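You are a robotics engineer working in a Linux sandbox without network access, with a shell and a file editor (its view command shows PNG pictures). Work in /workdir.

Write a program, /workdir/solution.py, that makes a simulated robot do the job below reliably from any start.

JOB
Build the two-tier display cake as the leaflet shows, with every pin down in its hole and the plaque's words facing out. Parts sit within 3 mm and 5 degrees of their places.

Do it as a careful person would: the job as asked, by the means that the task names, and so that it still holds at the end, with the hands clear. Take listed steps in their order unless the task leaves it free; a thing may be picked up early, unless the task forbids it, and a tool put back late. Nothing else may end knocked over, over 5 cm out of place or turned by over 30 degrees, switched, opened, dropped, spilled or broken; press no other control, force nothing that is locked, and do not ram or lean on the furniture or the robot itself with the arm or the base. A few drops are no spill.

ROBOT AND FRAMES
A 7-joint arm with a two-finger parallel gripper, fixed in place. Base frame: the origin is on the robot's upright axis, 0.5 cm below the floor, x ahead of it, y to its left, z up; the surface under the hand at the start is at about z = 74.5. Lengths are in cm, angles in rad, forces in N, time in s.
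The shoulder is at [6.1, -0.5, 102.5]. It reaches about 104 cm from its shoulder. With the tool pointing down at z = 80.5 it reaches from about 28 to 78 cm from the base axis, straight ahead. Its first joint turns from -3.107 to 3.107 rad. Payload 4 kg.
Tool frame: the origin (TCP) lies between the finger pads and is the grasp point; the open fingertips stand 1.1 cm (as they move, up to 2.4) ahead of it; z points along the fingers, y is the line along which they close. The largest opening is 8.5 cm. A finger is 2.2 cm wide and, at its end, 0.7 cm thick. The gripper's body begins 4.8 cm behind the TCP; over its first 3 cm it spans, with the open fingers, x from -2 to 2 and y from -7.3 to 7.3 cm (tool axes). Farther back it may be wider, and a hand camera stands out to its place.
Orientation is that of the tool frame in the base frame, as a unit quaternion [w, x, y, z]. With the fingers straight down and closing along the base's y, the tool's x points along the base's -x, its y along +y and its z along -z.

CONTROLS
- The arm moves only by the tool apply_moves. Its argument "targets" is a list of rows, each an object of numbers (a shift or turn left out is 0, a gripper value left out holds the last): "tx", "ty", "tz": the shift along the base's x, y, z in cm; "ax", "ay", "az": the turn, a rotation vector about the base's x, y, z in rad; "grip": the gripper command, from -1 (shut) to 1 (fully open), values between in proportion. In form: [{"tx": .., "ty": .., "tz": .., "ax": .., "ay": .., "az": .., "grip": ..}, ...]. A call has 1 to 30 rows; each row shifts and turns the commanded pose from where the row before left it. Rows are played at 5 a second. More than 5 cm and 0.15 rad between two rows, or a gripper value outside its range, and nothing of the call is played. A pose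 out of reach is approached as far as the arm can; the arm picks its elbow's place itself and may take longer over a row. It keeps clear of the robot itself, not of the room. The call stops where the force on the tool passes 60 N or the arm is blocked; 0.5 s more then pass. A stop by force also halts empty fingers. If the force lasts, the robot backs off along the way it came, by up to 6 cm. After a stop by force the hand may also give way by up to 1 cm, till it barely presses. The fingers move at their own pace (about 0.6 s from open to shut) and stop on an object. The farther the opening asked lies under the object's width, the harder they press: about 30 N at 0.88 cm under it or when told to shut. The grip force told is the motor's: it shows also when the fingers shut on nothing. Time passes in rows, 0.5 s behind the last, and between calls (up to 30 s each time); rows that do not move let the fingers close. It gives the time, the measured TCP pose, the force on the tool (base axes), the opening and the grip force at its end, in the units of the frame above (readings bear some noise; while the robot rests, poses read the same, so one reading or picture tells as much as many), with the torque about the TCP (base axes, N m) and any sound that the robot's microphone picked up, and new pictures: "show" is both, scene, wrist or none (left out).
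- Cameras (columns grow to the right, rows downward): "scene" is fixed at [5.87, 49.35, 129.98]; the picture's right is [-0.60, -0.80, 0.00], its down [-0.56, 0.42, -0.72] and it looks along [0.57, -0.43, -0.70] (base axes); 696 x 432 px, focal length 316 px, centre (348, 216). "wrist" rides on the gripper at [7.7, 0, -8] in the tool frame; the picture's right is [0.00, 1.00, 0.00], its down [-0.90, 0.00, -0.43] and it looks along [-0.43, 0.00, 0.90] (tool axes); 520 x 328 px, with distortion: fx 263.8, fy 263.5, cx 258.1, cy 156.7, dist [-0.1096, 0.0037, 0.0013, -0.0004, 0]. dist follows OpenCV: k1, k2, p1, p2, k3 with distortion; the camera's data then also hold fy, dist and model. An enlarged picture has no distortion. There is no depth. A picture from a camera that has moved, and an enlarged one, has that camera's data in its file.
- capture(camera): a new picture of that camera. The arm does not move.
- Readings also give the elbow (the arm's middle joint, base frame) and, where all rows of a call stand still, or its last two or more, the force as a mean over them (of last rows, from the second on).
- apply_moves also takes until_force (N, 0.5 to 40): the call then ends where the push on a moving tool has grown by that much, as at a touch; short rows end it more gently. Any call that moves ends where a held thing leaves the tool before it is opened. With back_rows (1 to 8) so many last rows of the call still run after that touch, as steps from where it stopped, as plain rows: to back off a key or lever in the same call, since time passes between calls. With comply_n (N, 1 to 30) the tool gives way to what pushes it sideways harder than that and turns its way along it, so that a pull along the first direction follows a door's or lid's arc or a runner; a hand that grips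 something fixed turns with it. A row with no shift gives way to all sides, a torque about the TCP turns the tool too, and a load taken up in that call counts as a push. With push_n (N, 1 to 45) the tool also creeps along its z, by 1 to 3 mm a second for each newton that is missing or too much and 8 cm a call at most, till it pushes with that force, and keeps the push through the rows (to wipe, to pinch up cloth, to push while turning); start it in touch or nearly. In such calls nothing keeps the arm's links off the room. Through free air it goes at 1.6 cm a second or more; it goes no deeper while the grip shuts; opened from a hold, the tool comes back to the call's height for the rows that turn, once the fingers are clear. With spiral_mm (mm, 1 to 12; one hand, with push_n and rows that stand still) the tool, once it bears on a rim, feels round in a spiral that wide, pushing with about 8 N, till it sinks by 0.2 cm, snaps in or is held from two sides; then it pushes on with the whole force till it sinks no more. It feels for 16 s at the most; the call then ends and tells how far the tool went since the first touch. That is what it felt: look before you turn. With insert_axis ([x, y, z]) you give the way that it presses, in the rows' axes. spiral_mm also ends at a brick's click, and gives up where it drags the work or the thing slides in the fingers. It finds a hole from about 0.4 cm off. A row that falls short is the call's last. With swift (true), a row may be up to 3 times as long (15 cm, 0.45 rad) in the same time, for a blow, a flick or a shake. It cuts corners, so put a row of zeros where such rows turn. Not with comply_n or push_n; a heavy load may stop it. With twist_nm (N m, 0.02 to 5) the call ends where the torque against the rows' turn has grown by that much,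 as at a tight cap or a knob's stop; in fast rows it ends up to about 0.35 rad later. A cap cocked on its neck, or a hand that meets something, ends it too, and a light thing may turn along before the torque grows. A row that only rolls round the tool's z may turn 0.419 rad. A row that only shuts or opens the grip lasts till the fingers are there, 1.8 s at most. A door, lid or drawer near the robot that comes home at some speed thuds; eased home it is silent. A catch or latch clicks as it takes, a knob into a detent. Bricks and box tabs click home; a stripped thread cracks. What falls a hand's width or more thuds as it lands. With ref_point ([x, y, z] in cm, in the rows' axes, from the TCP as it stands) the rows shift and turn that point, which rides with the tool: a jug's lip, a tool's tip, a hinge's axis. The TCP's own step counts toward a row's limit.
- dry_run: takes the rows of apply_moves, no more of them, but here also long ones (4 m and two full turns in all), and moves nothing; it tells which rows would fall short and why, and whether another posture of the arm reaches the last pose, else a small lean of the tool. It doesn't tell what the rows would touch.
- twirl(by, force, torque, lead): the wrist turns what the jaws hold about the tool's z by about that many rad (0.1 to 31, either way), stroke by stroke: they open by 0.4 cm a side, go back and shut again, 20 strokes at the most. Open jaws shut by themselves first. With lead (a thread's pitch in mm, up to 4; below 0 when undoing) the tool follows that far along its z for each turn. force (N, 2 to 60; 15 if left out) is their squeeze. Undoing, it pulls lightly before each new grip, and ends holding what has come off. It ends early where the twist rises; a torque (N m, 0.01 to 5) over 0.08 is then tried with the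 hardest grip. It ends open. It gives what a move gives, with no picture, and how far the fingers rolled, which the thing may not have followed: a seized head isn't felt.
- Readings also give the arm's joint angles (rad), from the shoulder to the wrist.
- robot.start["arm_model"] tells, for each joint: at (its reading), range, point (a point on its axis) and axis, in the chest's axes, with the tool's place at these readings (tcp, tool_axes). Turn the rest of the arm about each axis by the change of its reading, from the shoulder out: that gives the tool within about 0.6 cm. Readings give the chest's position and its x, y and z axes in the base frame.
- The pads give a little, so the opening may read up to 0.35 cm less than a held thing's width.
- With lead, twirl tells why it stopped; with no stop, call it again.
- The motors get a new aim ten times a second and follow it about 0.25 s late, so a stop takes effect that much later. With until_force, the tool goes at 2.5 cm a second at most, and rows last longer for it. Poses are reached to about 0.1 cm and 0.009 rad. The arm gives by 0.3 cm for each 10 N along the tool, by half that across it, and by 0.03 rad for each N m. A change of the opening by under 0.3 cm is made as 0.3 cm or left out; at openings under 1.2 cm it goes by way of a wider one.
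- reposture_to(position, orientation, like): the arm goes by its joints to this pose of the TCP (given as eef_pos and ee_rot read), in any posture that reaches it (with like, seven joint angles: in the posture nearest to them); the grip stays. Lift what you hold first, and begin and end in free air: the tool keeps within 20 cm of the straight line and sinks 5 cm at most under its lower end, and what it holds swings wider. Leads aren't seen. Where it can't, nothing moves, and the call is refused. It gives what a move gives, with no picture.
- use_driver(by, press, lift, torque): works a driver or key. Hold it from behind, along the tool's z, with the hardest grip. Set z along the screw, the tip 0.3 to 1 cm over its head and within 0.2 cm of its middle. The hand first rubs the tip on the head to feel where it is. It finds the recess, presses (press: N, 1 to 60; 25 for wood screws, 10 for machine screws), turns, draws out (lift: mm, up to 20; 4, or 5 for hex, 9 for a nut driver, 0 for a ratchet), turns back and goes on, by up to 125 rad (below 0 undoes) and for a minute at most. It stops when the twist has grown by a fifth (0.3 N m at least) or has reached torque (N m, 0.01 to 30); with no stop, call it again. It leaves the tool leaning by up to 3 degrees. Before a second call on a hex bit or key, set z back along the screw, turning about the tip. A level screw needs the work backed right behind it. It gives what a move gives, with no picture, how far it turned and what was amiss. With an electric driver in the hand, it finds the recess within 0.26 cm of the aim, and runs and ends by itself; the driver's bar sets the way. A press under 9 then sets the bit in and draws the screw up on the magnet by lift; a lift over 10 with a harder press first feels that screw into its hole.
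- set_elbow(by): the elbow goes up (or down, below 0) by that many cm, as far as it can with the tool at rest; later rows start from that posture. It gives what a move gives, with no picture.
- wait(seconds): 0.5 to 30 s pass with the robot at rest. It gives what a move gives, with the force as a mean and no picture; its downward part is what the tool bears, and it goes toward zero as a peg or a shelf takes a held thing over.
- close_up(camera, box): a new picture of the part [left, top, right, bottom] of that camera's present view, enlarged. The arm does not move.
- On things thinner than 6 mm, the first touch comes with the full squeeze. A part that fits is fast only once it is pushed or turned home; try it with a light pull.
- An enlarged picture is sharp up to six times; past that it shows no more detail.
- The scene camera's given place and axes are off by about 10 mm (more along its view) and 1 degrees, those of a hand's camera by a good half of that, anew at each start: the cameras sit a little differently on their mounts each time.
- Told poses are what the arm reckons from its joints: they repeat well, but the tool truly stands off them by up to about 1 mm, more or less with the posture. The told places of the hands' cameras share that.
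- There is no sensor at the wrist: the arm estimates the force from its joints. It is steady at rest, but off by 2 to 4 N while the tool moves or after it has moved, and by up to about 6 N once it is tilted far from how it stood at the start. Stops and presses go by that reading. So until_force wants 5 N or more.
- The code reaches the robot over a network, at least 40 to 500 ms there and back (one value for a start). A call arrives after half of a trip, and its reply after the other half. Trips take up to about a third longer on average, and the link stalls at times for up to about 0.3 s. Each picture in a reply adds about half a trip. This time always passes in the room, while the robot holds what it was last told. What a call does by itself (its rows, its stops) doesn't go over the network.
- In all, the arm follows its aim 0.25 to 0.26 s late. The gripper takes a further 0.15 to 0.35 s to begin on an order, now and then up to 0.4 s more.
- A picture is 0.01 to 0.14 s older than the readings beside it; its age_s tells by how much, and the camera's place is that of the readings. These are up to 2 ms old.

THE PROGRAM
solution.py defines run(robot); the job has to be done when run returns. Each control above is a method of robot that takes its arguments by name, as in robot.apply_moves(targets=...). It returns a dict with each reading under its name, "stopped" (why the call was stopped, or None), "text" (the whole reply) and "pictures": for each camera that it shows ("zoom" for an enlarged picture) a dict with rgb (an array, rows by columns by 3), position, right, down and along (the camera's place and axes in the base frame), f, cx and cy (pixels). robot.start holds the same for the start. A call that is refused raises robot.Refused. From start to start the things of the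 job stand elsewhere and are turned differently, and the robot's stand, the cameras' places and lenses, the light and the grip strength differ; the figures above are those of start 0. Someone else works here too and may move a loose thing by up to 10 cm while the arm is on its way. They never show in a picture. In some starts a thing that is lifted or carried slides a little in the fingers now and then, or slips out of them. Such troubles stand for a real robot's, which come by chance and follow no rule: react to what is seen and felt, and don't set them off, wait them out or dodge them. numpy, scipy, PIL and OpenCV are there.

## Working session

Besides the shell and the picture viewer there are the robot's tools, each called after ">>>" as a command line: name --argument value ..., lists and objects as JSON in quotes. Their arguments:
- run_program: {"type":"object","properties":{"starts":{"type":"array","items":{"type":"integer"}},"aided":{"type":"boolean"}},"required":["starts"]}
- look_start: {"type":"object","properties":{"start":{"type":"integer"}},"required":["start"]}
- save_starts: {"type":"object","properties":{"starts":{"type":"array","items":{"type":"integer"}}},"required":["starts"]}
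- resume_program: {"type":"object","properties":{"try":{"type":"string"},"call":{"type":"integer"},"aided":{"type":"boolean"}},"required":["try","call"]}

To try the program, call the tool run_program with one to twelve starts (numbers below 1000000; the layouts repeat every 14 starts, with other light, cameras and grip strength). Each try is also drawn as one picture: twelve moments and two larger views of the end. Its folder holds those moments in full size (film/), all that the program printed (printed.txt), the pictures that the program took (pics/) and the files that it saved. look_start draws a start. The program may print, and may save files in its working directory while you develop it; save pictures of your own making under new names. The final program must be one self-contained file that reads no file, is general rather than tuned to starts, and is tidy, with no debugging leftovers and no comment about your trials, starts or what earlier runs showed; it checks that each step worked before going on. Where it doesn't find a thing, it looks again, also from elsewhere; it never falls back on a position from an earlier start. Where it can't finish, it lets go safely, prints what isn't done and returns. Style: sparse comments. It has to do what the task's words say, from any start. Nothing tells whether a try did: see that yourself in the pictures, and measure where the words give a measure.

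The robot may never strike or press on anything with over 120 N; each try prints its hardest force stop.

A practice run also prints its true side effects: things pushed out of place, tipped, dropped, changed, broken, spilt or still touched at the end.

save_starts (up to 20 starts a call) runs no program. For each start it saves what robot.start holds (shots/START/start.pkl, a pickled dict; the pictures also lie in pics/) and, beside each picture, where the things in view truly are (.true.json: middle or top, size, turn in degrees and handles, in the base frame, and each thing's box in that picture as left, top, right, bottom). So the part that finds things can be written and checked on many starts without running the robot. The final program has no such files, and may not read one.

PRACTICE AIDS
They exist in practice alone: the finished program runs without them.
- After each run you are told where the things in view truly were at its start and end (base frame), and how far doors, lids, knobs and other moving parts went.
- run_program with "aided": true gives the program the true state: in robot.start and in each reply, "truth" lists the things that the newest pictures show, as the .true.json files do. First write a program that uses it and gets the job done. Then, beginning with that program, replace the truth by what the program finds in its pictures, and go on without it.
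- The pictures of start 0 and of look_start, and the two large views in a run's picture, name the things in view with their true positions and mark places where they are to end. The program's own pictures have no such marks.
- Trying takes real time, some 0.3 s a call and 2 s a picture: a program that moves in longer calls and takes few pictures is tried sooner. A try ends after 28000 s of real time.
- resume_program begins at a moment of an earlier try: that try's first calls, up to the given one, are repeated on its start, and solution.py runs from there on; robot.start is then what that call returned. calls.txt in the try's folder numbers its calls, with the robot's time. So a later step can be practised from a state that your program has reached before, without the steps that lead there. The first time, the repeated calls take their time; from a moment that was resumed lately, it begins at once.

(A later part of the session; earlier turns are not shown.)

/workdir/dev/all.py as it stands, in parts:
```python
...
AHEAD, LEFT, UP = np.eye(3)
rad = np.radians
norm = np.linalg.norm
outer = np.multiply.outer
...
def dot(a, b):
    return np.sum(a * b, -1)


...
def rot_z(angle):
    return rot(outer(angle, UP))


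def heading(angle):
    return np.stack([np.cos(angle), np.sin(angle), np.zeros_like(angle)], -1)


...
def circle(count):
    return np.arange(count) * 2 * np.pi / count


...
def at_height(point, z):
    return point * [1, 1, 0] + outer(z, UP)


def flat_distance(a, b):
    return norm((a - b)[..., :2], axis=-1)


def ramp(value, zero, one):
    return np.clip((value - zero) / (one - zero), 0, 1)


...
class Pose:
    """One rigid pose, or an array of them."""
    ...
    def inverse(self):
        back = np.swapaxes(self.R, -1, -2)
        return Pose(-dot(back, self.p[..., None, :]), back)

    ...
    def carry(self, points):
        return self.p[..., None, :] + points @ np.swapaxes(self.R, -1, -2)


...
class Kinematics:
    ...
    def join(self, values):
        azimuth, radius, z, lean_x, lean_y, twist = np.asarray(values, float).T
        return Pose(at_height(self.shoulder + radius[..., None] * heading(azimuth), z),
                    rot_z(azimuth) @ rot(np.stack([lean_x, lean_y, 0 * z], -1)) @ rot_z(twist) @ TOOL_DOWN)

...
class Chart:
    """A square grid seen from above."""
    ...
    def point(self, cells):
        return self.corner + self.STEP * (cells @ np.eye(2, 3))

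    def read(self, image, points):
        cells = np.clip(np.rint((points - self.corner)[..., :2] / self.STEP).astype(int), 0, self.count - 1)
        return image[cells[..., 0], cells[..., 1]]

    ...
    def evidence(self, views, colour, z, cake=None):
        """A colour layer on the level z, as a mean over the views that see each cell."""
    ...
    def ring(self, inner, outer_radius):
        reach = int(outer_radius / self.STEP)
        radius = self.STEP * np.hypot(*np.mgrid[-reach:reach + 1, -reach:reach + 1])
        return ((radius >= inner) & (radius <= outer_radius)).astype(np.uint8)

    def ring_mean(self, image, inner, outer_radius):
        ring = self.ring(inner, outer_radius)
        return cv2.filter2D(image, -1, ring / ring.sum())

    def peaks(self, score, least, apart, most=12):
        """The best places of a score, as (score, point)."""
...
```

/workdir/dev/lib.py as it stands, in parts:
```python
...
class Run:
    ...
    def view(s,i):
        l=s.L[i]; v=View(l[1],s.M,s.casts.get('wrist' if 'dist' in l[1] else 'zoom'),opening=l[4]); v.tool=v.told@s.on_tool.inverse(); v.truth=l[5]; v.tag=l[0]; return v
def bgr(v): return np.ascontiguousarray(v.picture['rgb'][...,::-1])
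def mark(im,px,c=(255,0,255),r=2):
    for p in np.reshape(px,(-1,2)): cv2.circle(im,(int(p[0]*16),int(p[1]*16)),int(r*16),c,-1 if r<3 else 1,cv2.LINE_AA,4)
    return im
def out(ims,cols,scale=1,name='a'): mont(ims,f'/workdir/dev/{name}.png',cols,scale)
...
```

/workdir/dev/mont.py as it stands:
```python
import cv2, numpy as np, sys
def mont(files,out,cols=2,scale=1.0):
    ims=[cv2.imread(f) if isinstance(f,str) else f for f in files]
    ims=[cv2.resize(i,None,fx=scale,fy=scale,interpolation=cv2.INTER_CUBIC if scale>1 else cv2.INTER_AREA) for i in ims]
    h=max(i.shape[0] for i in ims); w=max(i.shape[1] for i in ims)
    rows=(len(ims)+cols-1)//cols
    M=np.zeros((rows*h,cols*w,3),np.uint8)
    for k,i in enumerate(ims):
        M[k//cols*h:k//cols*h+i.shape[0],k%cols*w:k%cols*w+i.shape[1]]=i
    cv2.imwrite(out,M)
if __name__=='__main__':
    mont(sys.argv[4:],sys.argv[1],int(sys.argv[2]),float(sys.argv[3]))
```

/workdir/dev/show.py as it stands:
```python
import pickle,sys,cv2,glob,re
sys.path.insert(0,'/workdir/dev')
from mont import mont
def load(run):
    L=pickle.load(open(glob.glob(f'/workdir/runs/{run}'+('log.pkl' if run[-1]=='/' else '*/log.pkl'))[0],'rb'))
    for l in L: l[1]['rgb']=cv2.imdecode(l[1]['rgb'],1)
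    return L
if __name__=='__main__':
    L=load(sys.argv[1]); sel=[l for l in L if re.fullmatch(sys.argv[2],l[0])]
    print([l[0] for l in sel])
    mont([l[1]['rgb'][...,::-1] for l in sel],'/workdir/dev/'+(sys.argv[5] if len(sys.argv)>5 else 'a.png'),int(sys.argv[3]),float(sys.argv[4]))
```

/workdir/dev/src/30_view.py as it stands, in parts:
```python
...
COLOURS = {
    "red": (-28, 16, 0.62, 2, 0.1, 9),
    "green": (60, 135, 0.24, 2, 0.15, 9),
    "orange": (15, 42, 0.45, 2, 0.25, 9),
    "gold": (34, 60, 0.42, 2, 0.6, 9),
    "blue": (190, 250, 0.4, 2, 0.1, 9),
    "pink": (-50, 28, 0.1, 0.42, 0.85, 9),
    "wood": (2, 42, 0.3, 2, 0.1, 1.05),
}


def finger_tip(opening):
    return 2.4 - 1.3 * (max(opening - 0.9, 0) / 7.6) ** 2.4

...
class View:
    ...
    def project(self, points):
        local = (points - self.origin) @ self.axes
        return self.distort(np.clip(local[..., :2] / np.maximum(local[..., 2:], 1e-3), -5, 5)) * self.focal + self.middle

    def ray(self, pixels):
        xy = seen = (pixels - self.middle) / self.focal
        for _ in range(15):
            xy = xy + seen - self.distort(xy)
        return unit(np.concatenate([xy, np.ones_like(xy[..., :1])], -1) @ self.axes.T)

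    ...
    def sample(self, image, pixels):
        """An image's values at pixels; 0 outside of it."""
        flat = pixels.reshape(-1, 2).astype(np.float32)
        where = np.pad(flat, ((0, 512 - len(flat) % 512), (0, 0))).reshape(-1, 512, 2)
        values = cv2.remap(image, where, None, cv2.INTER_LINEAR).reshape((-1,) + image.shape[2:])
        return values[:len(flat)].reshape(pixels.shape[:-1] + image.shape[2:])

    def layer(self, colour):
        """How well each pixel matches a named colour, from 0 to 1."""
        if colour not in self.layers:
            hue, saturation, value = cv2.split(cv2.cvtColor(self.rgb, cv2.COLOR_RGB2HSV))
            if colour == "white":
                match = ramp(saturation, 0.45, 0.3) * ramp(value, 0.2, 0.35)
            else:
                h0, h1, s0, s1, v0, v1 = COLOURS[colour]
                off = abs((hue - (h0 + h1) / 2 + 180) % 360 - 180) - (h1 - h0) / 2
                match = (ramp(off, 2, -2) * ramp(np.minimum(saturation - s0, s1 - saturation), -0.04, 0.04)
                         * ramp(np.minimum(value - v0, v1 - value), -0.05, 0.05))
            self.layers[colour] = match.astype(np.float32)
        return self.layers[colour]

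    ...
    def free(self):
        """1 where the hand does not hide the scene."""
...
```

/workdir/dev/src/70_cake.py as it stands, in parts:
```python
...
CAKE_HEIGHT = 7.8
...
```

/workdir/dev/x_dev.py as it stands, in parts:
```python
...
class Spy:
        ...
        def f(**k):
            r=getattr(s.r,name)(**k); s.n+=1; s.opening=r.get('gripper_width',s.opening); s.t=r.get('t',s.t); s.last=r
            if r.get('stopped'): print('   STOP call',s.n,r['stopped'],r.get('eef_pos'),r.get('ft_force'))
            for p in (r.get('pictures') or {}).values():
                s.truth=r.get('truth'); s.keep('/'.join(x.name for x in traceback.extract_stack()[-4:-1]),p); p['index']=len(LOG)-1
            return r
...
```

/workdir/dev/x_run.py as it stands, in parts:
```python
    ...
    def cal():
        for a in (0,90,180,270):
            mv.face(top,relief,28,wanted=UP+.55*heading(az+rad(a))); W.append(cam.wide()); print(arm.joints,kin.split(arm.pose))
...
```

```bash
cd /workdir
for d in runs/013_* runs/014_*; do echo $d $(grep -c STOP $d/out.txt) $(tail -2 $d/out.txt | cut -c1-140 | sed "s/'name': 'large display cake', //; s/'size.*'yaw/ yaw/"); done
```

```text
runs/013_start28 0 [52.27 22.52 81.53] -51.42466982592354 27.508428812026978 {'centre': [52.3, 22.5, 77.6], yaw': -81.0, 'tilt': 0, 'foot_top_z': [73.7, 81.5]}
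runs/013_start29 0 [ 45.14 -36.42 81.64] 24.220869007182177 23.736633777618408 {'centre': [45.1, -36.4, 77.8], yaw': -126.0, 'tilt': 0, 'foot_top_z': [73.9, 81.7
runs/013_start30 0 raise Refused(got["refused"]) Refused: it found no way there; nothing moved
runs/013_start31 0 [63.33 17.66 82.81] -56.84133703392077 21.59213614463806 {'centre': [63.3, 17.7, 78.9], yaw': -87.0, 'tilt': 0, 'foot_top_z': [75.0, 82.8]}
runs/013_start32 0 [45.45 45.81 81.03] -26.98769019605456 27.565808296203613 {'centre': [45.5, 45.9, 77.1], yaw': -57.0, 'tilt': 0, 'foot_top_z': [73.2, 81.0]}
runs/013_start33 0 [40.82 43.57 80.9 ] -24.792581542873815 28.044684410095215 {'centre': [40.8, 43.6, 77.0], yaw': -55.0, 'tilt': 0, 'foot_top_z': [73.1, 80.9]}
runs/013_start34 0 [45.66 52.37 82.63] 35.1605964086066 27.150465965270996 {'centre': [45.7, 52.4, 78.8], yaw': 125.0, 'tilt': 0, 'foot_top_z': [74.9, 82.7]}
runs/013_start35 0 [47.2 55.42 81.6 ] 18.594162794717054 24.753589391708374 {'centre': [47.2, 55.4, 77.7], yaw': -131.0, 'tilt': 0, 'foot_top_z': [73.8, 81.6]
runs/013_start36 0 [47.66 39.88 80.88] -7.510779755848248 28.901177406311035 {'centre': [47.6, 39.8, 77.0], yaw': -38.0, 'tilt': 0, 'foot_top_z': [73.1, 80.9]}
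runs/013_start37 0 [53.32 15.93 82.39] -56.725776575044996 23.243162155151367 {'centre': [53.2, 15.9, 78.6], yaw': -87.0, 'tilt': 0, 'foot_top_z': [74.7, 82.5]}
runs/013_start38 0 [64.1 20.8 82.52] 52.54327578314653 23.178640365600586 {'centre': [64.1, 20.8, 78.5], yaw': -98.0, 'tilt': 0, 'foot_top_z': [74.6, 82.4]}
runs/013_start39 0 [48.87 34.93 81.58] 43.73339826653481 26.115148782730103 {'centre': [48.8, 34.9, 77.7], yaw': 14.0, 'tilt': 0, 'foot_top_z': [73.8, 81.6]}
runs/014_start40 0 [42.6 42.17 81.76] -22.960327950790653 24.909751653671265 {'centre': [42.6, 42.2, 77.9], yaw': -53.0, 'tilt': 0, 'foot_top_z': [74.0, 81.8]}
runs/014_start41 0 [53.04 21.74 81.39] -47.95308918079358 22.055533170700073 {'centre': [52.9, 21.7, 77.6], yaw': -78.0, 'tilt': 0, 'foot_top_z': [73.7, 81.5]}
```

```bash
cd /workdir
cat runs/013_start30/calls.txt | cut -c1-400; cat > dev/t1.py <<'E'
from lib import *
ims=[]
for s in range(28,42):
    if s==30: continue
    r=Run(f'01[34]_start{s}'); ims.append(bgr(r.view(17)))
out(ims,4,.95)
E
python3 dev/t1.py
```

```text
1 1.2 s apply_moves
```

View /workdir/dev/a.png

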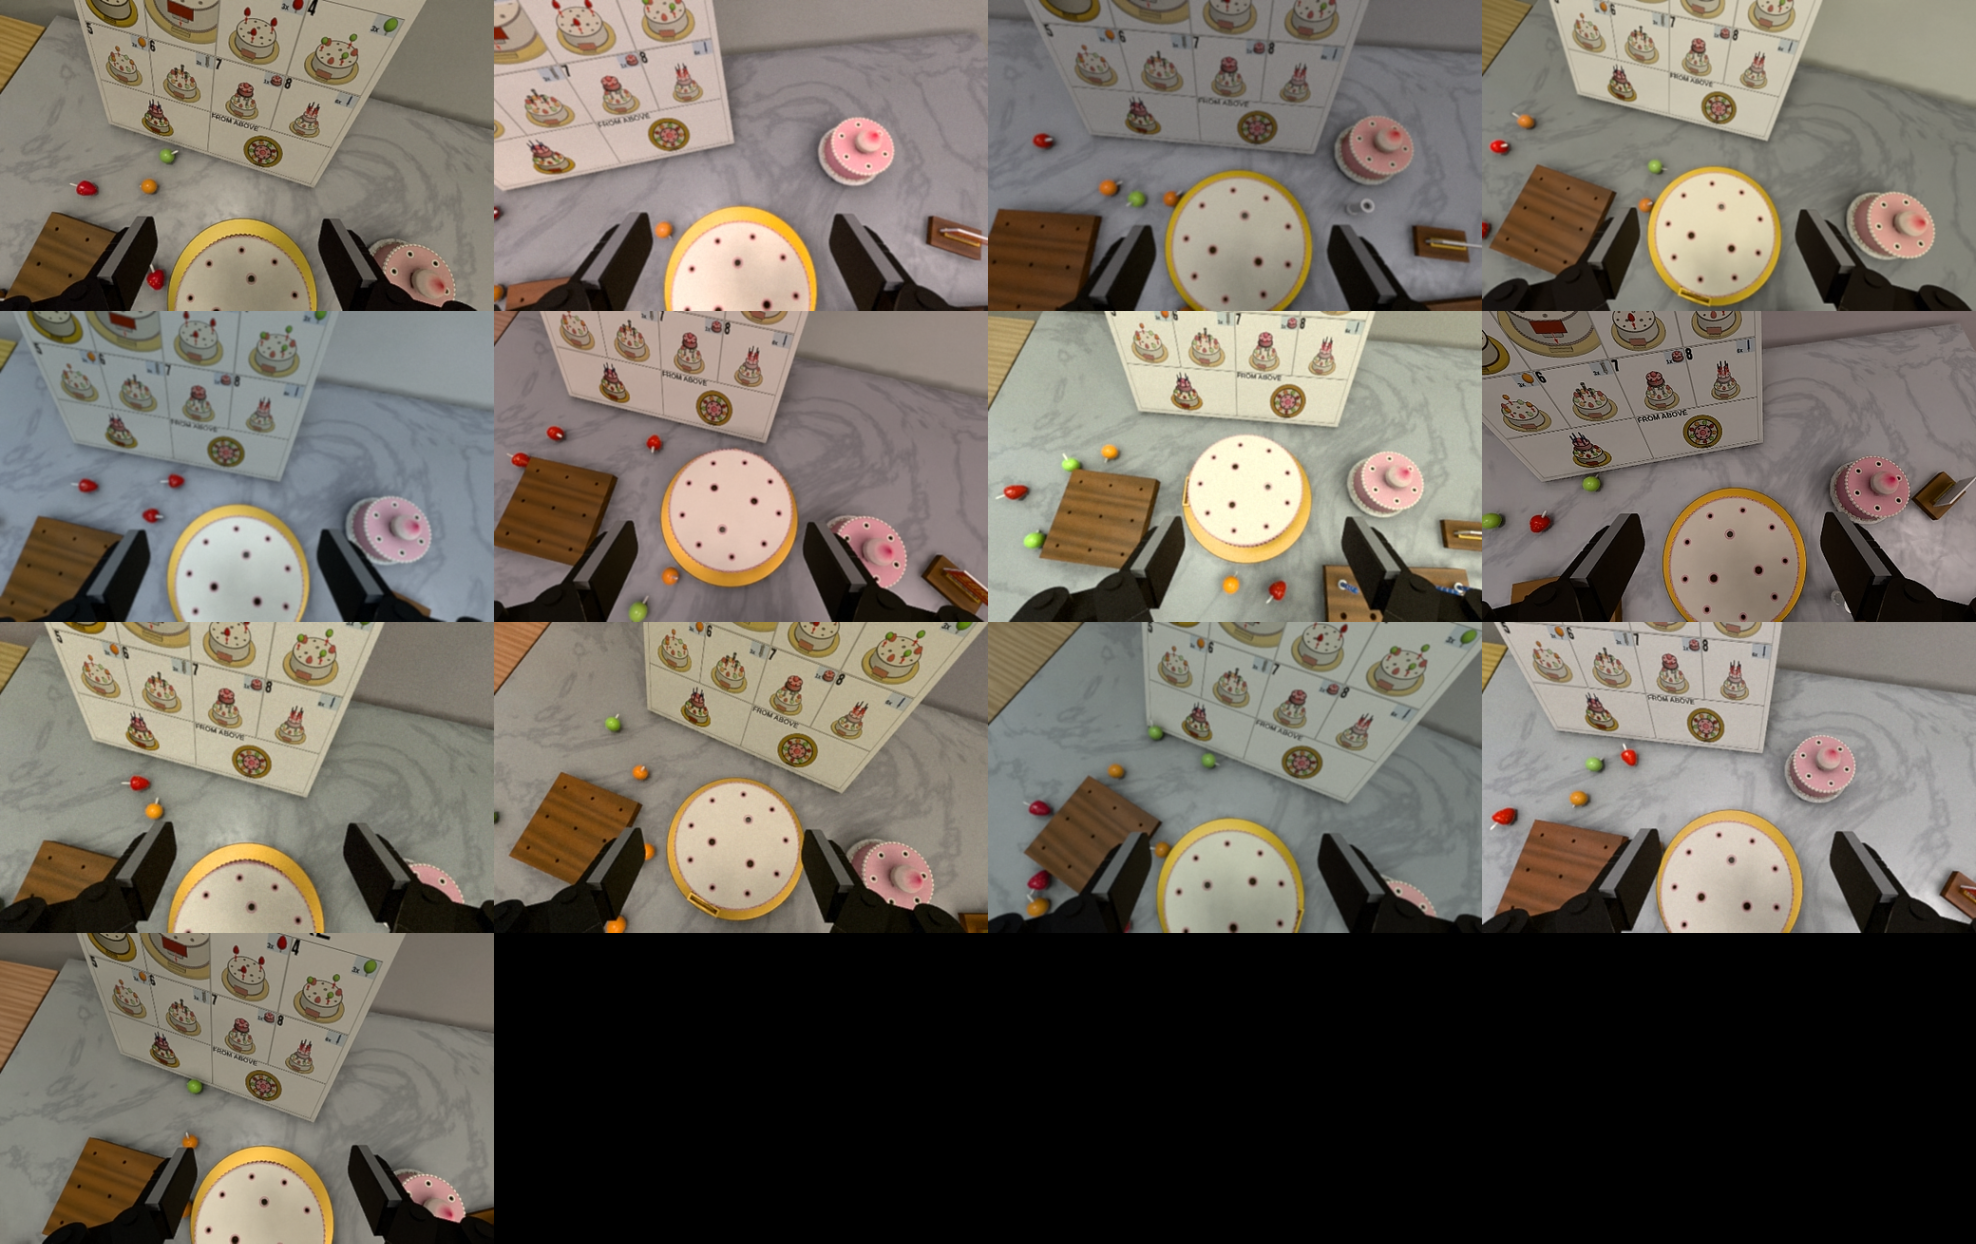

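```bash
cd /workdir; cat > dev/src/72_find.py <<'E'
# ---------------------------------------------------------------- the other things

LEAFLET_WIDTH, LEAFLET_HEIGHT, LEAFLET_SLOPE = 42.0, 26.5, rad(60)
RACK_HEIGHT = 2.0


def meeting_points(origins, rays):
    """Where rays (views, ..., 3) from several origins come closest, and by how much they miss."""
    across = np.eye(3) - rays[..., :, None] * rays[..., None, :]
    origins = np.reshape(origins, (-1,) + (1,) * (rays.ndim - 2) + (3,))
    points = np.linalg.solve(across.sum(0) + 1e-9 * np.eye(3), (across @ origins[..., None]).sum(0))[..., 0]
    return points, norm(np.cross(points - origins, rays), axis=-1).max(0)


def find_leaflet(views, table, cake):
    """The leaflet's foot (x points behind it) and half its width, from features seen twice; or None."""
    sift, points = cv2.SIFT_create(), [np.empty((0, 3))]
    features = [(view, *sift.detectAndCompute(np.clip(view.layer("light") * 160, 0, 255).astype(np.uint8),
                                              view.free.astype(np.uint8))) for view in views]
    for (a, keys_a, text_a), (b, keys_b, text_b) in combinations([f for f in features if len(f[1]) > 2], 2):
        matches = [m for m, other in cv2.BFMatcher().knnMatch(text_a, text_b, k=2) if m.distance < 0.8 * other.distance]
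        if matches:
            rays = np.array([a.ray(np.array([keys_a[m.queryIdx].pt for m in matches])),
                             b.ray(np.array([keys_b[m.trainIdx].pt for m in matches]))])
            met, miss = meeting_points([a.origin, b.origin], rays)
            points.append(met[(miss < 0.12) & (dot(*rays) < 0.98) & (abs(met[:, 2] - table - 14) < 13)])
    points = np.vstack(points)
    points = points[(flat_distance(points, cake) > 12.5) & (flat_distance(points, cake) < 80)]
    behind = heading(circle(720))
    feet = behind @ points.T - (points[:, 2] - table) / np.tan(LEAFLET_SLOPE)
    votes = np.array([np.convolve(np.histogram(row, 1000, (-150, 150))[0], [1, 2, 1], "same") for row in feet])
    way, step = np.unravel_index(votes.argmax(), votes.shape)
    on_sheet = abs(feet[way] - (step * 0.3 - 149.85)) < 0.4
    if on_sheet.sum() < 25:
        return None
    along = np.cross(UP, behind[way])
    spread = points[on_sheet] @ along
    low, high = np.percentile(spread[abs(spread - np.median(spread)) < 32], [1, 99])
    foot = at_height(behind[way] * np.median(feet[way][on_sheet]) + along * (low + high) / 2, table)
    return Pose(foot, np.c_[behind[way], along, UP]), max(LEAFLET_WIDTH - (high - low) / 2, LEAFLET_WIDTH / 2)


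def find_racks(views, chart, table, cake):
    """The cells that wooden racks cover, and the middles of those small enough to be the plaque's stand."""
    wood = np.minimum(*(chart.evidence(views, "wood", table + z, cake) for z in (0.1, RACK_HEIGHT - 0.3)))
    wood = ((wood > 0.45) & (flat_distance(chart.points, cake) > 12.3)).astype(np.uint8)
    wood = cv2.morphologyEx(wood, cv2.MORPH_CLOSE, chart.ring(0, 0.8))
    wood = cv2.morphologyEx(wood, cv2.MORPH_OPEN, chart.ring(0, 1.6))
    covered, stands = np.zeros_like(wood), []
    for outline in cv2.findContours(wood, cv2.RETR_EXTERNAL, cv2.CHAIN_APPROX_NONE)[0]:
        area = cv2.contourArea(outline) * chart.STEP ** 2
        if 18 < area < 900:
            patch = cv2.drawContours(np.zeros_like(wood), [outline], 0, 1, -1)
            covered |= squared_off(patch, outline[:, 0])
            if area < 70:
                stands.append(chart.point(outline[:, 0, ::-1].mean(0)))
    return covered > 0, stands


def squared_off(patch, outline):
    """The rectangle that most of a patch's outline follows, or the patch itself if there is none."""
    def sides(way):
        spread = outline @ way
        counts = np.convolve(np.bincount(np.rint(spread - spread.min()).astype(int)), [1, 2, 1], "same")
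        half = len(counts) // 2
        ends = [counts[:half].argmax(), half + counts[half:].argmax()]
        return counts[ends].sum(), outer(spread.min() + ends, way)

    (_, a), (_, b) = max(((sides(heading(angle)[:2]), sides(heading(angle + np.pi / 2)[:2]))
                          for angle in rad(np.arange(90))), key=lambda pair: pair[0][0] + pair[1][0])
    corners = np.array([a[0] + b[0], a[0] + b[1], a[1] + b[1], a[1] + b[0]])
    square = cv2.fillConvexPoly(np.zeros_like(patch), np.rint(corners).astype(np.int32), 1)
    return square if (square & patch).sum() > 0.9 * patch.sum() else patch


def find_small_cake(views, chart, table):
    pink = np.minimum(*(chart.evidence(views, "pink", table + z) for z in (3.0, 5.8)))
    score = chart.ring_mean(pink, 2, 4.7) - chart.ring_mean(pink, 5.5, 7)
    return [at_height(point, table + 5.9) for _, point in chart.peaks(score, 0.2, 11, 3)]


def find_fruit(views, chart, ground, cake, colour):
    seen = chart.evidence(views, colour, ground + 1.35, cake)
    score = chart.ring_mean(seen, 0, 1.2) - 0.8 * chart.ring_mean(seen, 1.6, 2.2)
    return [(value, at_height(point, chart.read(ground, point) + 1.35)) for value, point in chart.peaks(score, 0.25, 2.3)]


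E
cat > dev/t1.py <<'E'
from lib import *
ims=[];lf=[]
for s in range(28,42):
    if s==30: continue
    r=Run(f'01[34]_start{s}'); V=[r.view(i) for i in range(2,16)]; t=time.time()
    foot,half=find_leaflet(V,r.table,r.cake.p); t1=time.time()-t
    ch=Chart(r.cake.p,62); cov,st=find_racks(V,ch,r.table,r.cake.p)
    T={tuple(t['centre']):t for l in r.L for t in l[5]}.values()
    print(s,foot.p,round(half,1),'stand',np.array(st)[:,:2].tolist() and np.round(st,1)[:,:2].tolist(),[t['centre'] for t in T if 'plaque' in t['name']],'small',np.round(find_small_cake(V,ch,r.table),1)[:,:2].tolist(),[t['centre'] for t in T if 'small' in t['name']][:1],round(t1,1),round(time.time()-t,1))
    for v in V:
        for k in range(3): v.layers[k]=v.rgb[...,k].copy()
    im=np.clip(np.stack([ch.evidence(V,k,r.table+1.5,r.cake.p) for k in (2,1,0)],-1)*150,0,255).astype(np.uint8).copy()
    cv2.drawContours(im,cv2.findContours(cov.astype(np.uint8),0,1)[0],-1,(255,0,255),1)
    px=lambda p:((p-ch.corner)/ch.STEP)[...,1::-1]
    mark(im,px(foot.carry(outer(np.linspace(-half,half,30),LEFT))),(255,0,0),1)
    ims.append(im)
    w=foot.x*.5+UP*.866; U,W=np.meshgrid(np.arange(-6,6,.08),np.arange(5,-5,-.08)); G=foot.p-10*foot.y+5.3*w-U[...,None]*foot.y+W[...,None]*w; v=r.view(17)
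    lf.append(np.clip(v.sample(v.rgb,v.project(G))[...,::-1]*170,0,255).astype(np.uint8))
out(ims[:12],4,1); out(lf,13,1,'b')
a=cv2.imread('dev/a.png'); b=cv2.imread('dev/b.png'); cv2.imwrite('dev/a.png',np.vstack([a,np.pad(b,((0,0),(0,a.shape[1]-b.shape[1]),(0,0)))]))
E
python3 dev/t1.py
```

```text
28 [70.27 39.12 73.73] 24.9 stand [[61.3, -14.4], [15.9, -17.0], [-6.5, 23.9]] [] small [[66.5, 0.8], [58.0, -39.5], [28.8, -5.7]] [[66.4, 1.1, 78.6]] 0.5 1.6
29 [ 73.65 -33.44  73.84] 26.3 stand [[25.7, -67.4], [24.6, 20.7], [3.7, -16.3]] [[25.7, -67.5, 77.2]] small [[47.1, -65.4]] [[47.1, -65.8, 78.8]] 0.4 1.4
31 [77.29 29.34 75.01] 24.1 stand [[72.3, -14.2]] [] small [[84.6, -0.6], [15.3, 72.9], [78.8, 79.7]] [[84.5, -0.2, 79.9]] 0.4 1.4
32 [54.52 66.69 73.23] 24.6 stand [[63.7, 11.8], [19.1, 9.4]] [] small [[68.5, 27.6]] [[68.8, 27.6, 78.2]] 0.4 1.4
33 [42.86 67.56 73.1 ] 23.0 stand [[58.3, 22.9]] [] small [[65.1, 33.8], [42.3, 49.1]] [[65.1, 34.1, 78.1]] 0.4 1.4
34 [46.32 74.69 74.83] 26.0 stand [[97.0, -7.5], [68.1, 21.9], [54.8, 71.5]] [] small [[58.9, 34.6], [13.2, 114.4], [-16.3, 86.1]] [[58.7, 35.2, 79.8]] 0.4 1.4
35 [55.34 69.49 73.8 ] 25.3 stand [[73.2, 25.2], [-6.8, 98.4]] [] small [[67.4, 41.2]] [[67.5, 41.2, 78.8]] 0.4 1.4
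36 [49.62 62.39 73.08] 25.2 stand [[80.4, 20.0], [25.4, -3.0], [-12.9, 79.5]] [] small [[71.9, 30.4], [-14.3, 65.1], [-5.1, 101.9]] [[71.5, 30.6, 78.0]] 0.5 1.5
37 [74.72 31.47 74.59] 23.7 stand [[53.6, -21.9], [14.4, -31.2]] [] small [[64.3, -7.3], [82.6, -45.8]] [[64.3, -7.2, 79.6]] 0.5 1.5
38 [80.53 23.92 74.72] 24.9 stand [[66.1, -21.3]] [] small [[68.1, -3.5], [26.6, 82.8], [40.6, 82.8]] [[68.0, -3.2, 79.5]] 0.5 1.5
39 [68.25 46.03 73.78] 24.4 stand [[61.8, -2.2]] [] small [[61.6, 14.2]] [[61.6, 14.5, 78.7]] 0.4 1.5
40 [52.01 67.32 73.96] 26.0 stand [[69.3, 13.7], [-9.6, 23.9], [-11.6, 2.3]] [] small [[67.6, 45.2], [49.6, -16.3], [72.3, -13.8]] [[67.1, 45.4, 78.9]] 0.4 1.5
41 [70.86 39.04 73.59] 30.2 stand [[66.5, -15.1]] [] small [[64.5, -1.5], [10.8, 77.7]] [[64.3, -1.2, 78.6]] 0.5 1.5
```

View /workdir/dev/a.png

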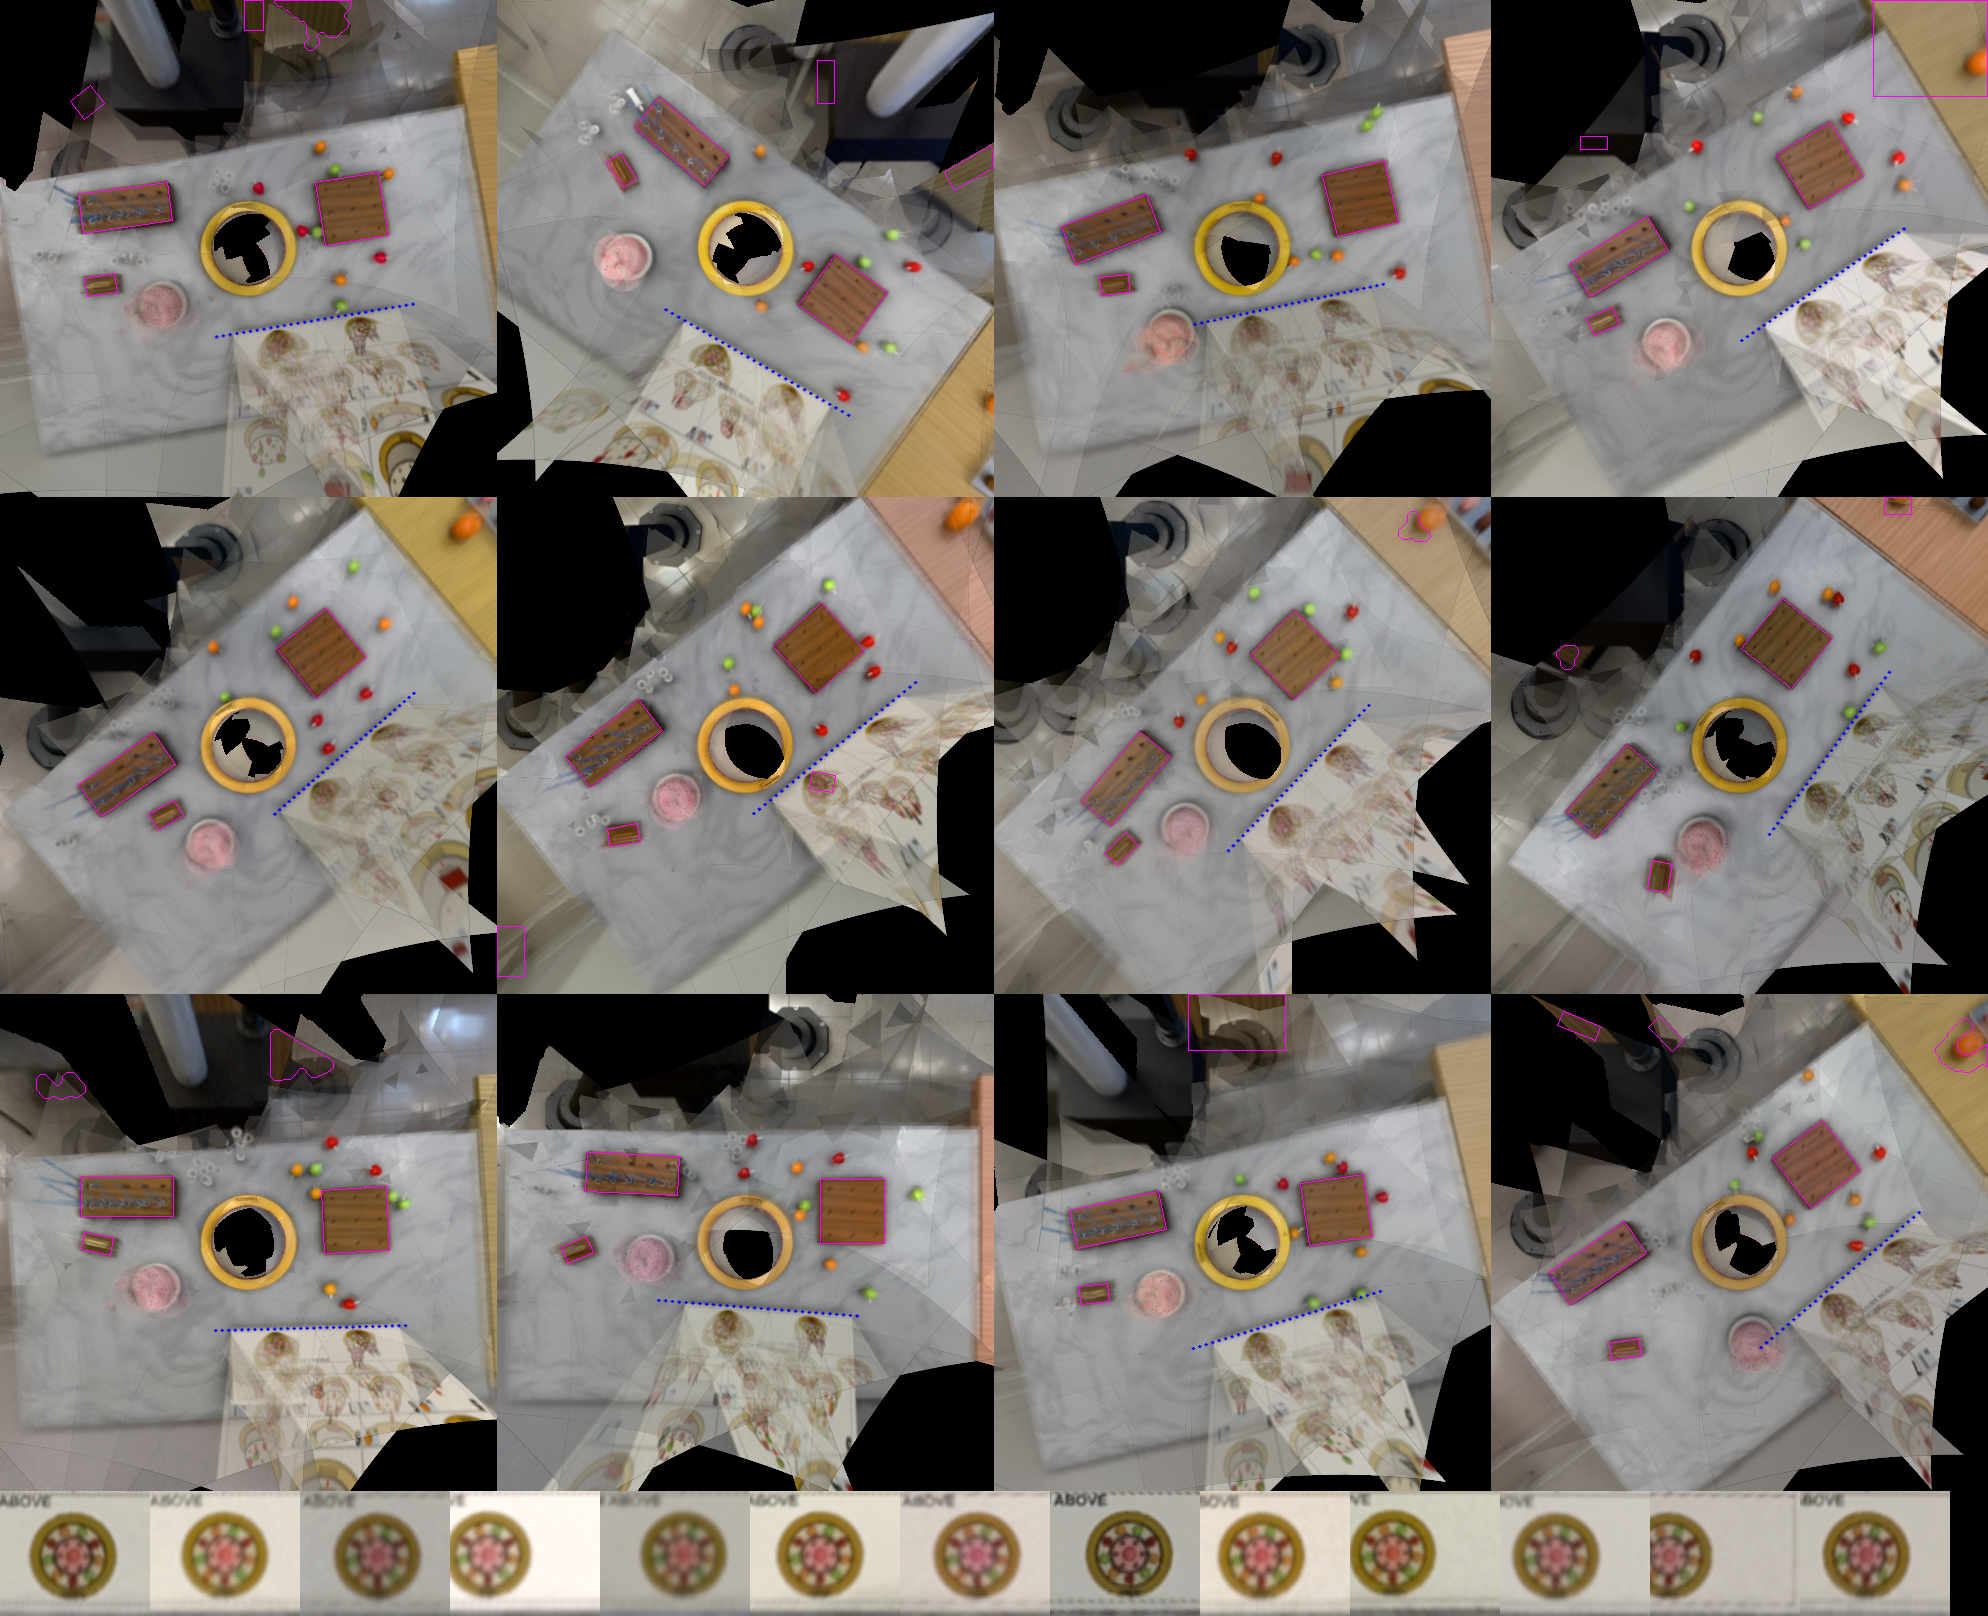

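```bash
cd /workdir; python3 - <<'E'
p='dev/src/72_find.py'; s=open(p).read()
s=s.replace('''"""The leaflet's foot (x points behind it) and half its width, from features seen twice; or None."""''','''"""The middle of the leaflet's foot (x points behind it), from features seen twice; or None."""''')
a=s.index('    along = np.cross(UP, behind[way])'); b=s.index('def find_racks')
s=s[:a]+'''    sheet = Pose(np.median(points[on_sheet], 0), rot_z(circle(720)[way]))
    foot = at_height(sheet.p + sheet.x * (np.median(feet[way][on_sheet]) - sheet.p @ sheet.x), table)
    feet = foot + outer(np.arange(-20, 20, 0.2), sheet.y)
    upward = np.cos(LEAFLET_SLOPE) * sheet.x + np.sin(LEAFLET_SLOPE) * UP

    def printed(radius):
        ring = feet[:, None] + (LEAFLET_PLAN + radius * heading(circle(24))[:, :2]) @ [sheet.y, upward]
        return sum(view.sample(view.free * (1 - view.layer("white")), view.project(ring)).sum(1) for view in views)

    return Pose(feet[np.argmax(printed(3.1) - printed(4.0))], sheet.R)


'''+s[b:]
s=s.replace("RACK_HEIGHT = 2.0","LEAFLET_PLAN = [-10.05, 5.3]  # where its round picture of the cake from above is printed\nRACK_HEIGHT = 2.0")
a=s.index('def find_racks'); b=s.index('def squared_off'); c=s.index('def find_small_cake')
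s=s[:a]+s[b:c]+'''class Finder:
    """Finds the loose things in a set of views; each finder gives (score, point), best first."""

    def __init__(self, views, chart, cake, leaflet):
        self.views, self.chart, self.cake, self.table = views, chart, cake, cake[2] - CAKE_HEIGHT
        self.from_cake = flat_distance(chart.points, cake)
        self.bare = self.seen("bare", 0)
        if leaflet is not None:
            local = leaflet.inverse().carry(chart.points)
            self.bare *= (local[..., 0] < 0) | (abs(local[..., 1]) > LEAFLET_WIDTH / 2 + local[..., 0] / 3)
        self.on_table = np.maximum(ramp(chart.ring_mean(self.bare, 0, 7), 0.15, 0.3), self.from_cake < 14)
        self.racks, self.stands = self.find_racks()
        self.on_table[chart.ring_mean(self.racks.astype(np.float32), 0, 4) > 0.01] = 1
        self.ground = np.select([self.from_cake < 9.1, self.from_cake < 12, self.racks], [CAKE_HEIGHT, 0.4, RACK_HEIGHT])

    def seen(self, colour, *heights):
        """The cells that show a colour on all of the heights above the table."""
        return np.min([self.chart.evidence(self.views, colour, self.table + z, self.cake) for z in heights], 0)

    def best(self, score, least, apart, height):
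        height = np.broadcast_to(height, score.shape)
        return [(value, at_height(point, self.table + self.chart.read(height, point)))
                for value, point in self.chart.peaks(score * self.on_table, least, apart)]

    def spot(self, image, radius, inner, outer_radius):
        return self.chart.ring_mean(image, 0, radius) - self.chart.ring_mean(image, inner, outer_radius)

    def find_racks(self):
        chart = self.chart
        wood = ((self.seen("wood", 0.1, RACK_HEIGHT - 0.3) > 0.45) & (self.from_cake > 12.3)).astype(np.uint8)
        wood = cv2.morphologyEx(wood, cv2.MORPH_CLOSE, chart.ring(0, 0.8))
        wood = cv2.morphologyEx(wood, cv2.MORPH_OPEN, chart.ring(0, 1.6))
        covered, stands = np.zeros_like(wood), []
        for outline in cv2.findContours(wood, cv2.RETR_EXTERNAL, cv2.CHAIN_APPROX_NONE)[0]:
            area, rim = cv2.contourArea(outline) * chart.STEP ** 2, chart.point(outline[:, 0, ::-1])
            if 18 < area < 900 and chart.read(self.on_table, rim).mean() > 0.7:
                covered |= squared_off(cv2.drawContours(np.zeros_like(wood), [outline], 0, 1, -1), outline[:, 0])
                if area < 70:
                    stands.append(rim.mean(0))
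        return covered > 0, stands

    def fruit(self, colour):
        return self.best(self.spot(self.seen(colour, self.ground + 1.35), 1.2, 1.6, 2.1), 0.25, 2.3, self.ground + 1.35)

    def small_cakes(self):
        return self.best(self.spot(self.seen("pink", 3.0, 5.8), 4.7, 5.5, 7), 0.25, 11, 5.9)

    def standing_plaques(self):
        red = self.spot(self.seen("red", 3.2, 5.0), 3.5, 4.5, 6)
        return ([(1.0, at_height(stand, self.table + 3.9)) for stand in self.stands]
                + self.best(red * (self.chart.ring_mean(self.racks.astype(np.float32), 0, 3) > 0.1), 0.02, 8, 3.9))

    def lying_plaques(self):
        red = cv2.morphologyEx(self.seen("red", self.ground + 0.4), cv2.MORPH_CLOSE, self.chart.ring(0, 1.2))
        return self.best(self.spot(red, 3.2, 4.2, 5), 0.3, 8, self.ground + 0.2) + self.white_things(1.2, 0.2)

    def standing_pillars(self):
        light = np.minimum(self.seen("light", 6.2), 1.3)
        rim = np.min([np.roll(light, np.rint(3 * heading(angle)[:2]).astype(int), (0, 1)) for angle in circle(8)], 0)
        plain = self.chart.ring_mean(self.seen("plain", 6.2), 1, 2) > 0.45
        return self.best((rim - self.chart.ring_mean(light, 0, 0.3)) * plain * (self.from_cake > 10), 0.15, 1.9, 6.2)

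    def white_things(self, radius, height):
        light = self.seen("light", self.ground + height)
        narrow, wide = (cv2.morphologyEx(light, cv2.MORPH_OPEN, self.chart.ring(0, r)) for r in (radius, 2.6))
        return self.best(self.chart.ring_mean(narrow - wide, 0, 2.2) * (self.seen("plain", self.ground + height) > 0.6),
                         0.05, 4, self.ground + height)

    def standing_candles(self):
        return self.best(self.chart.ring_mean(self.seen("blue", 3.3, 5.2, 7.2), 0, 0.3), 0.25, 2.5, 5.1)

    def lying_candles(self):
        return self.best(self.chart.ring_mean(self.seen("blue", self.ground + 0.5) ** 3, 0, 2.4), 0.04, 4, self.ground + 0.5)


'''
open(p,'w').write(s)
p='dev/src/30_view.py'; s=open(p).read()
s=s.replace('''            if colour == "white":
                match = ramp(saturation, 0.45, 0.3) * ramp(value, 0.2, 0.35)
            else:
                h0, h1, s0, s1, v0, v1 = COLOURS[colour]
                off = abs((hue - (h0 + h1) / 2 + 180) % 360 - 180) - (h1 - h0) / 2
                match = (ramp(off, 2, -2) * ramp(np.minimum(saturation - s0, s1 - saturation), -0.04, 0.04)
                         * ramp(np.minimum(value - v0, v1 - value), -0.05, 0.05))
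''','''            h0, h1, s0, s1, v0, v1 = COLOURS[colour]
            off = abs((hue - (h0 + h1) / 2 + 180) % 360 - 180) - (h1 - h0) / 2
            match = (ramp(off, 2, -2) * ramp(np.minimum(saturation - s0, s1 - saturation), -0.04, 0.04)
                     * ramp(np.minimum(value - v0, v1 - value), -0.05, 0.05))
''')
s=s.replace('''    "wood": (2, 42, 0.3, 2, 0.1, 1.05),
''','''    "wood": (2, 42, 0.3, 2, 0.1, 1.05),
    "bright orange": (15, 42, 0.5, 2, 0.95, 9),
    "white": (-200, 200, -1, 0.38, 0.25, 9),
    "plain": (-200, 200, -1, 0.17, 0.25, 9),
    "bare": (-200, 200, -1, 0.14, 0.72, 9),
''')
open(p,'w').write(s)
E
cat > dev/t1.py <<'E'
from lib import *
for s in range(28,42):
    if s==30: continue
    r=Run(f'01[34]_start{s}'); V=[r.view(i) for i in range(2,16)]; t=time.time()
    foot=find_leaflet(V,r.table,r.cake.p); ch=Chart(r.cake.p,65); F=Finder(V,ch,r.cake.p,foot)
    T=list({(t['name'],)+tuple(np.round(t['centre'][:2])):t for l in r.L for t in l[5]}.values())
    def rep(n,found):
        P=np.array([t['centre'] for t in T if n in t['name']]+[[0,0,0]])
        return n[:4]+' '+' '.join('%d%s'%(v*100,'' if flat_distance(P,p).min()<1.3 else '?') for v,p in found[:7])
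    print(s,' | '.join([rep('straw',F.fruit('red')),rep('green',F.fruit('green')),rep('orange',F.fruit('bright orange')),rep('small',F.small_cakes()),rep('plaque',F.standing_plaques()),rep('pillar',F.standing_pillars()),rep('pillar',F.white_things(.6,1)[:3]),rep('candle',F.standing_candles()),rep('candle',F.lying_candles())]),round(time.time()-t))
E
python3 dev/t1.py
```

```text
28 stra 94 92 86 | gree 90 87 81 | oran 96 91 88 26? 26? | smal 64 25? | plaq 100? 6? 2? | pill 67 63 54 15? 15? | pill 43? 37? 35? | cand 80? 77 75? 74? 68? 56 | cand 9? 4? 8
29 stra 93 86 76 | gree 86 84 79 35? 26? | oran 96 94 81 27? | smal 81 | plaq 100 5? | pill 48 48 19? 16? 16? | pill 65? 30? 28 | cand 94? 87? 85? 85? 73? 71 67? | cand 91? 85? 76? 72? 68? 48? 23? 8
31 stra 87 87 78 | gree 88 78 77 | oran 92 89 83 | smal 48 30? 27? | plaq 100? | pill 44 39 34 18? 18? 16? 15? | pill 30? 25? 23? | cand 58 51 49? 44 40? 39? | cand  7
32 stra 88 82 77 | gree 95 93 87 | oran 91 82 78 | smal 77 | plaq 100? 100? 9? | pill 60 55 44 15? | pill 54? 42? 37? | cand 49 48 47? 46? 44? 43? 39? | cand 17? 9? 4? 4? 4? 8
33 stra 91 86 84 | gree 98 86 83 | oran 95 92 91 57? 53? 53? 53? | smal 77 | plaq 100? | pill 48 44 43 | pill 24? 23? 23? | cand 54? 52? 50 47? 45? 44 | cand 5? 4? 4? 8
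34 stra 87 81 75 26? | gree 91 89 82 | oran 91 91 88 60? 59? 56? 54? | smal 70? 38? 34? 26? 26? | plaq 100? 6? | pill 83 73 69 19? 19? 16? | pill 40? 39? 32? | cand 79 73 64? 63? 59? 55? 31? | cand 4? 8
35 stra 94 87 81 | gree 91 86 79 | oran 89 89 88 46? 43? 42? 40? | smal 76 | plaq 100? | pill 54 41 29 16? 15? | pill 32? 28? 22? | cand 77? 64? 58? 43? 42? 38? 36? | cand 47? 24? 22? 18? 17? 11? 6? 7
36 stra 89 84 83 | gree 94 80 77 | oran 86 79 72 33? 25? | smal 58 28? | plaq 100? 3? | pill 64 60 57 | pill 32? 30? 29? | cand 85 84? 79? 77 77? 76? | cand  8
37 stra 91 85 85 | gree 85 77 63 27? | oran 96 94 90 55? 52? 45? 42? | smal 74 | plaq 100? 7? | pill 74 58 34 20? 18? 16? | pill 49? 37? 35? | cand 73? 68? 67 66? 62? 50 | cand 6? 8
38 stra 91 86 83 | gree 80 78 73 | oran 97 95 87 60? 57? 55? 54? | smal 70 | plaq 100? 5? | pill 69 60 55 19? 18? 17? | pill 49? 31? 27? | cand 71? 60? 59 57? 49 42? | cand 5? 9
39 stra 93 86 86 | gree 96 90 80 | oran 89 87 76 | smal 78 | plaq 100? 7? 6? 2? | pill 74 56 52 | pill 24? 22? 22? | cand 66? 62? 62? 60? 48 41 | cand  9
40 stra 86 83 80 | gree 94 86 81 | oran 90 87 79 46? 46? 43? 41? | smal 68 39? | plaq 100? 4? | pill 54 53 46 | pill 22? 21? 20? | cand 65 63? 60? 56? 55? 53 | cand  8
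41 stra 90 89 82 | gree 95 92 80 | oran 96 93 70 40? 40? 39? 37? | smal 76 | plaq 100? 7? 5? | pill 67 59 33 | pill 35? 35? 34? | cand 71? 69 67? 66 60? 57? | cand  9
```

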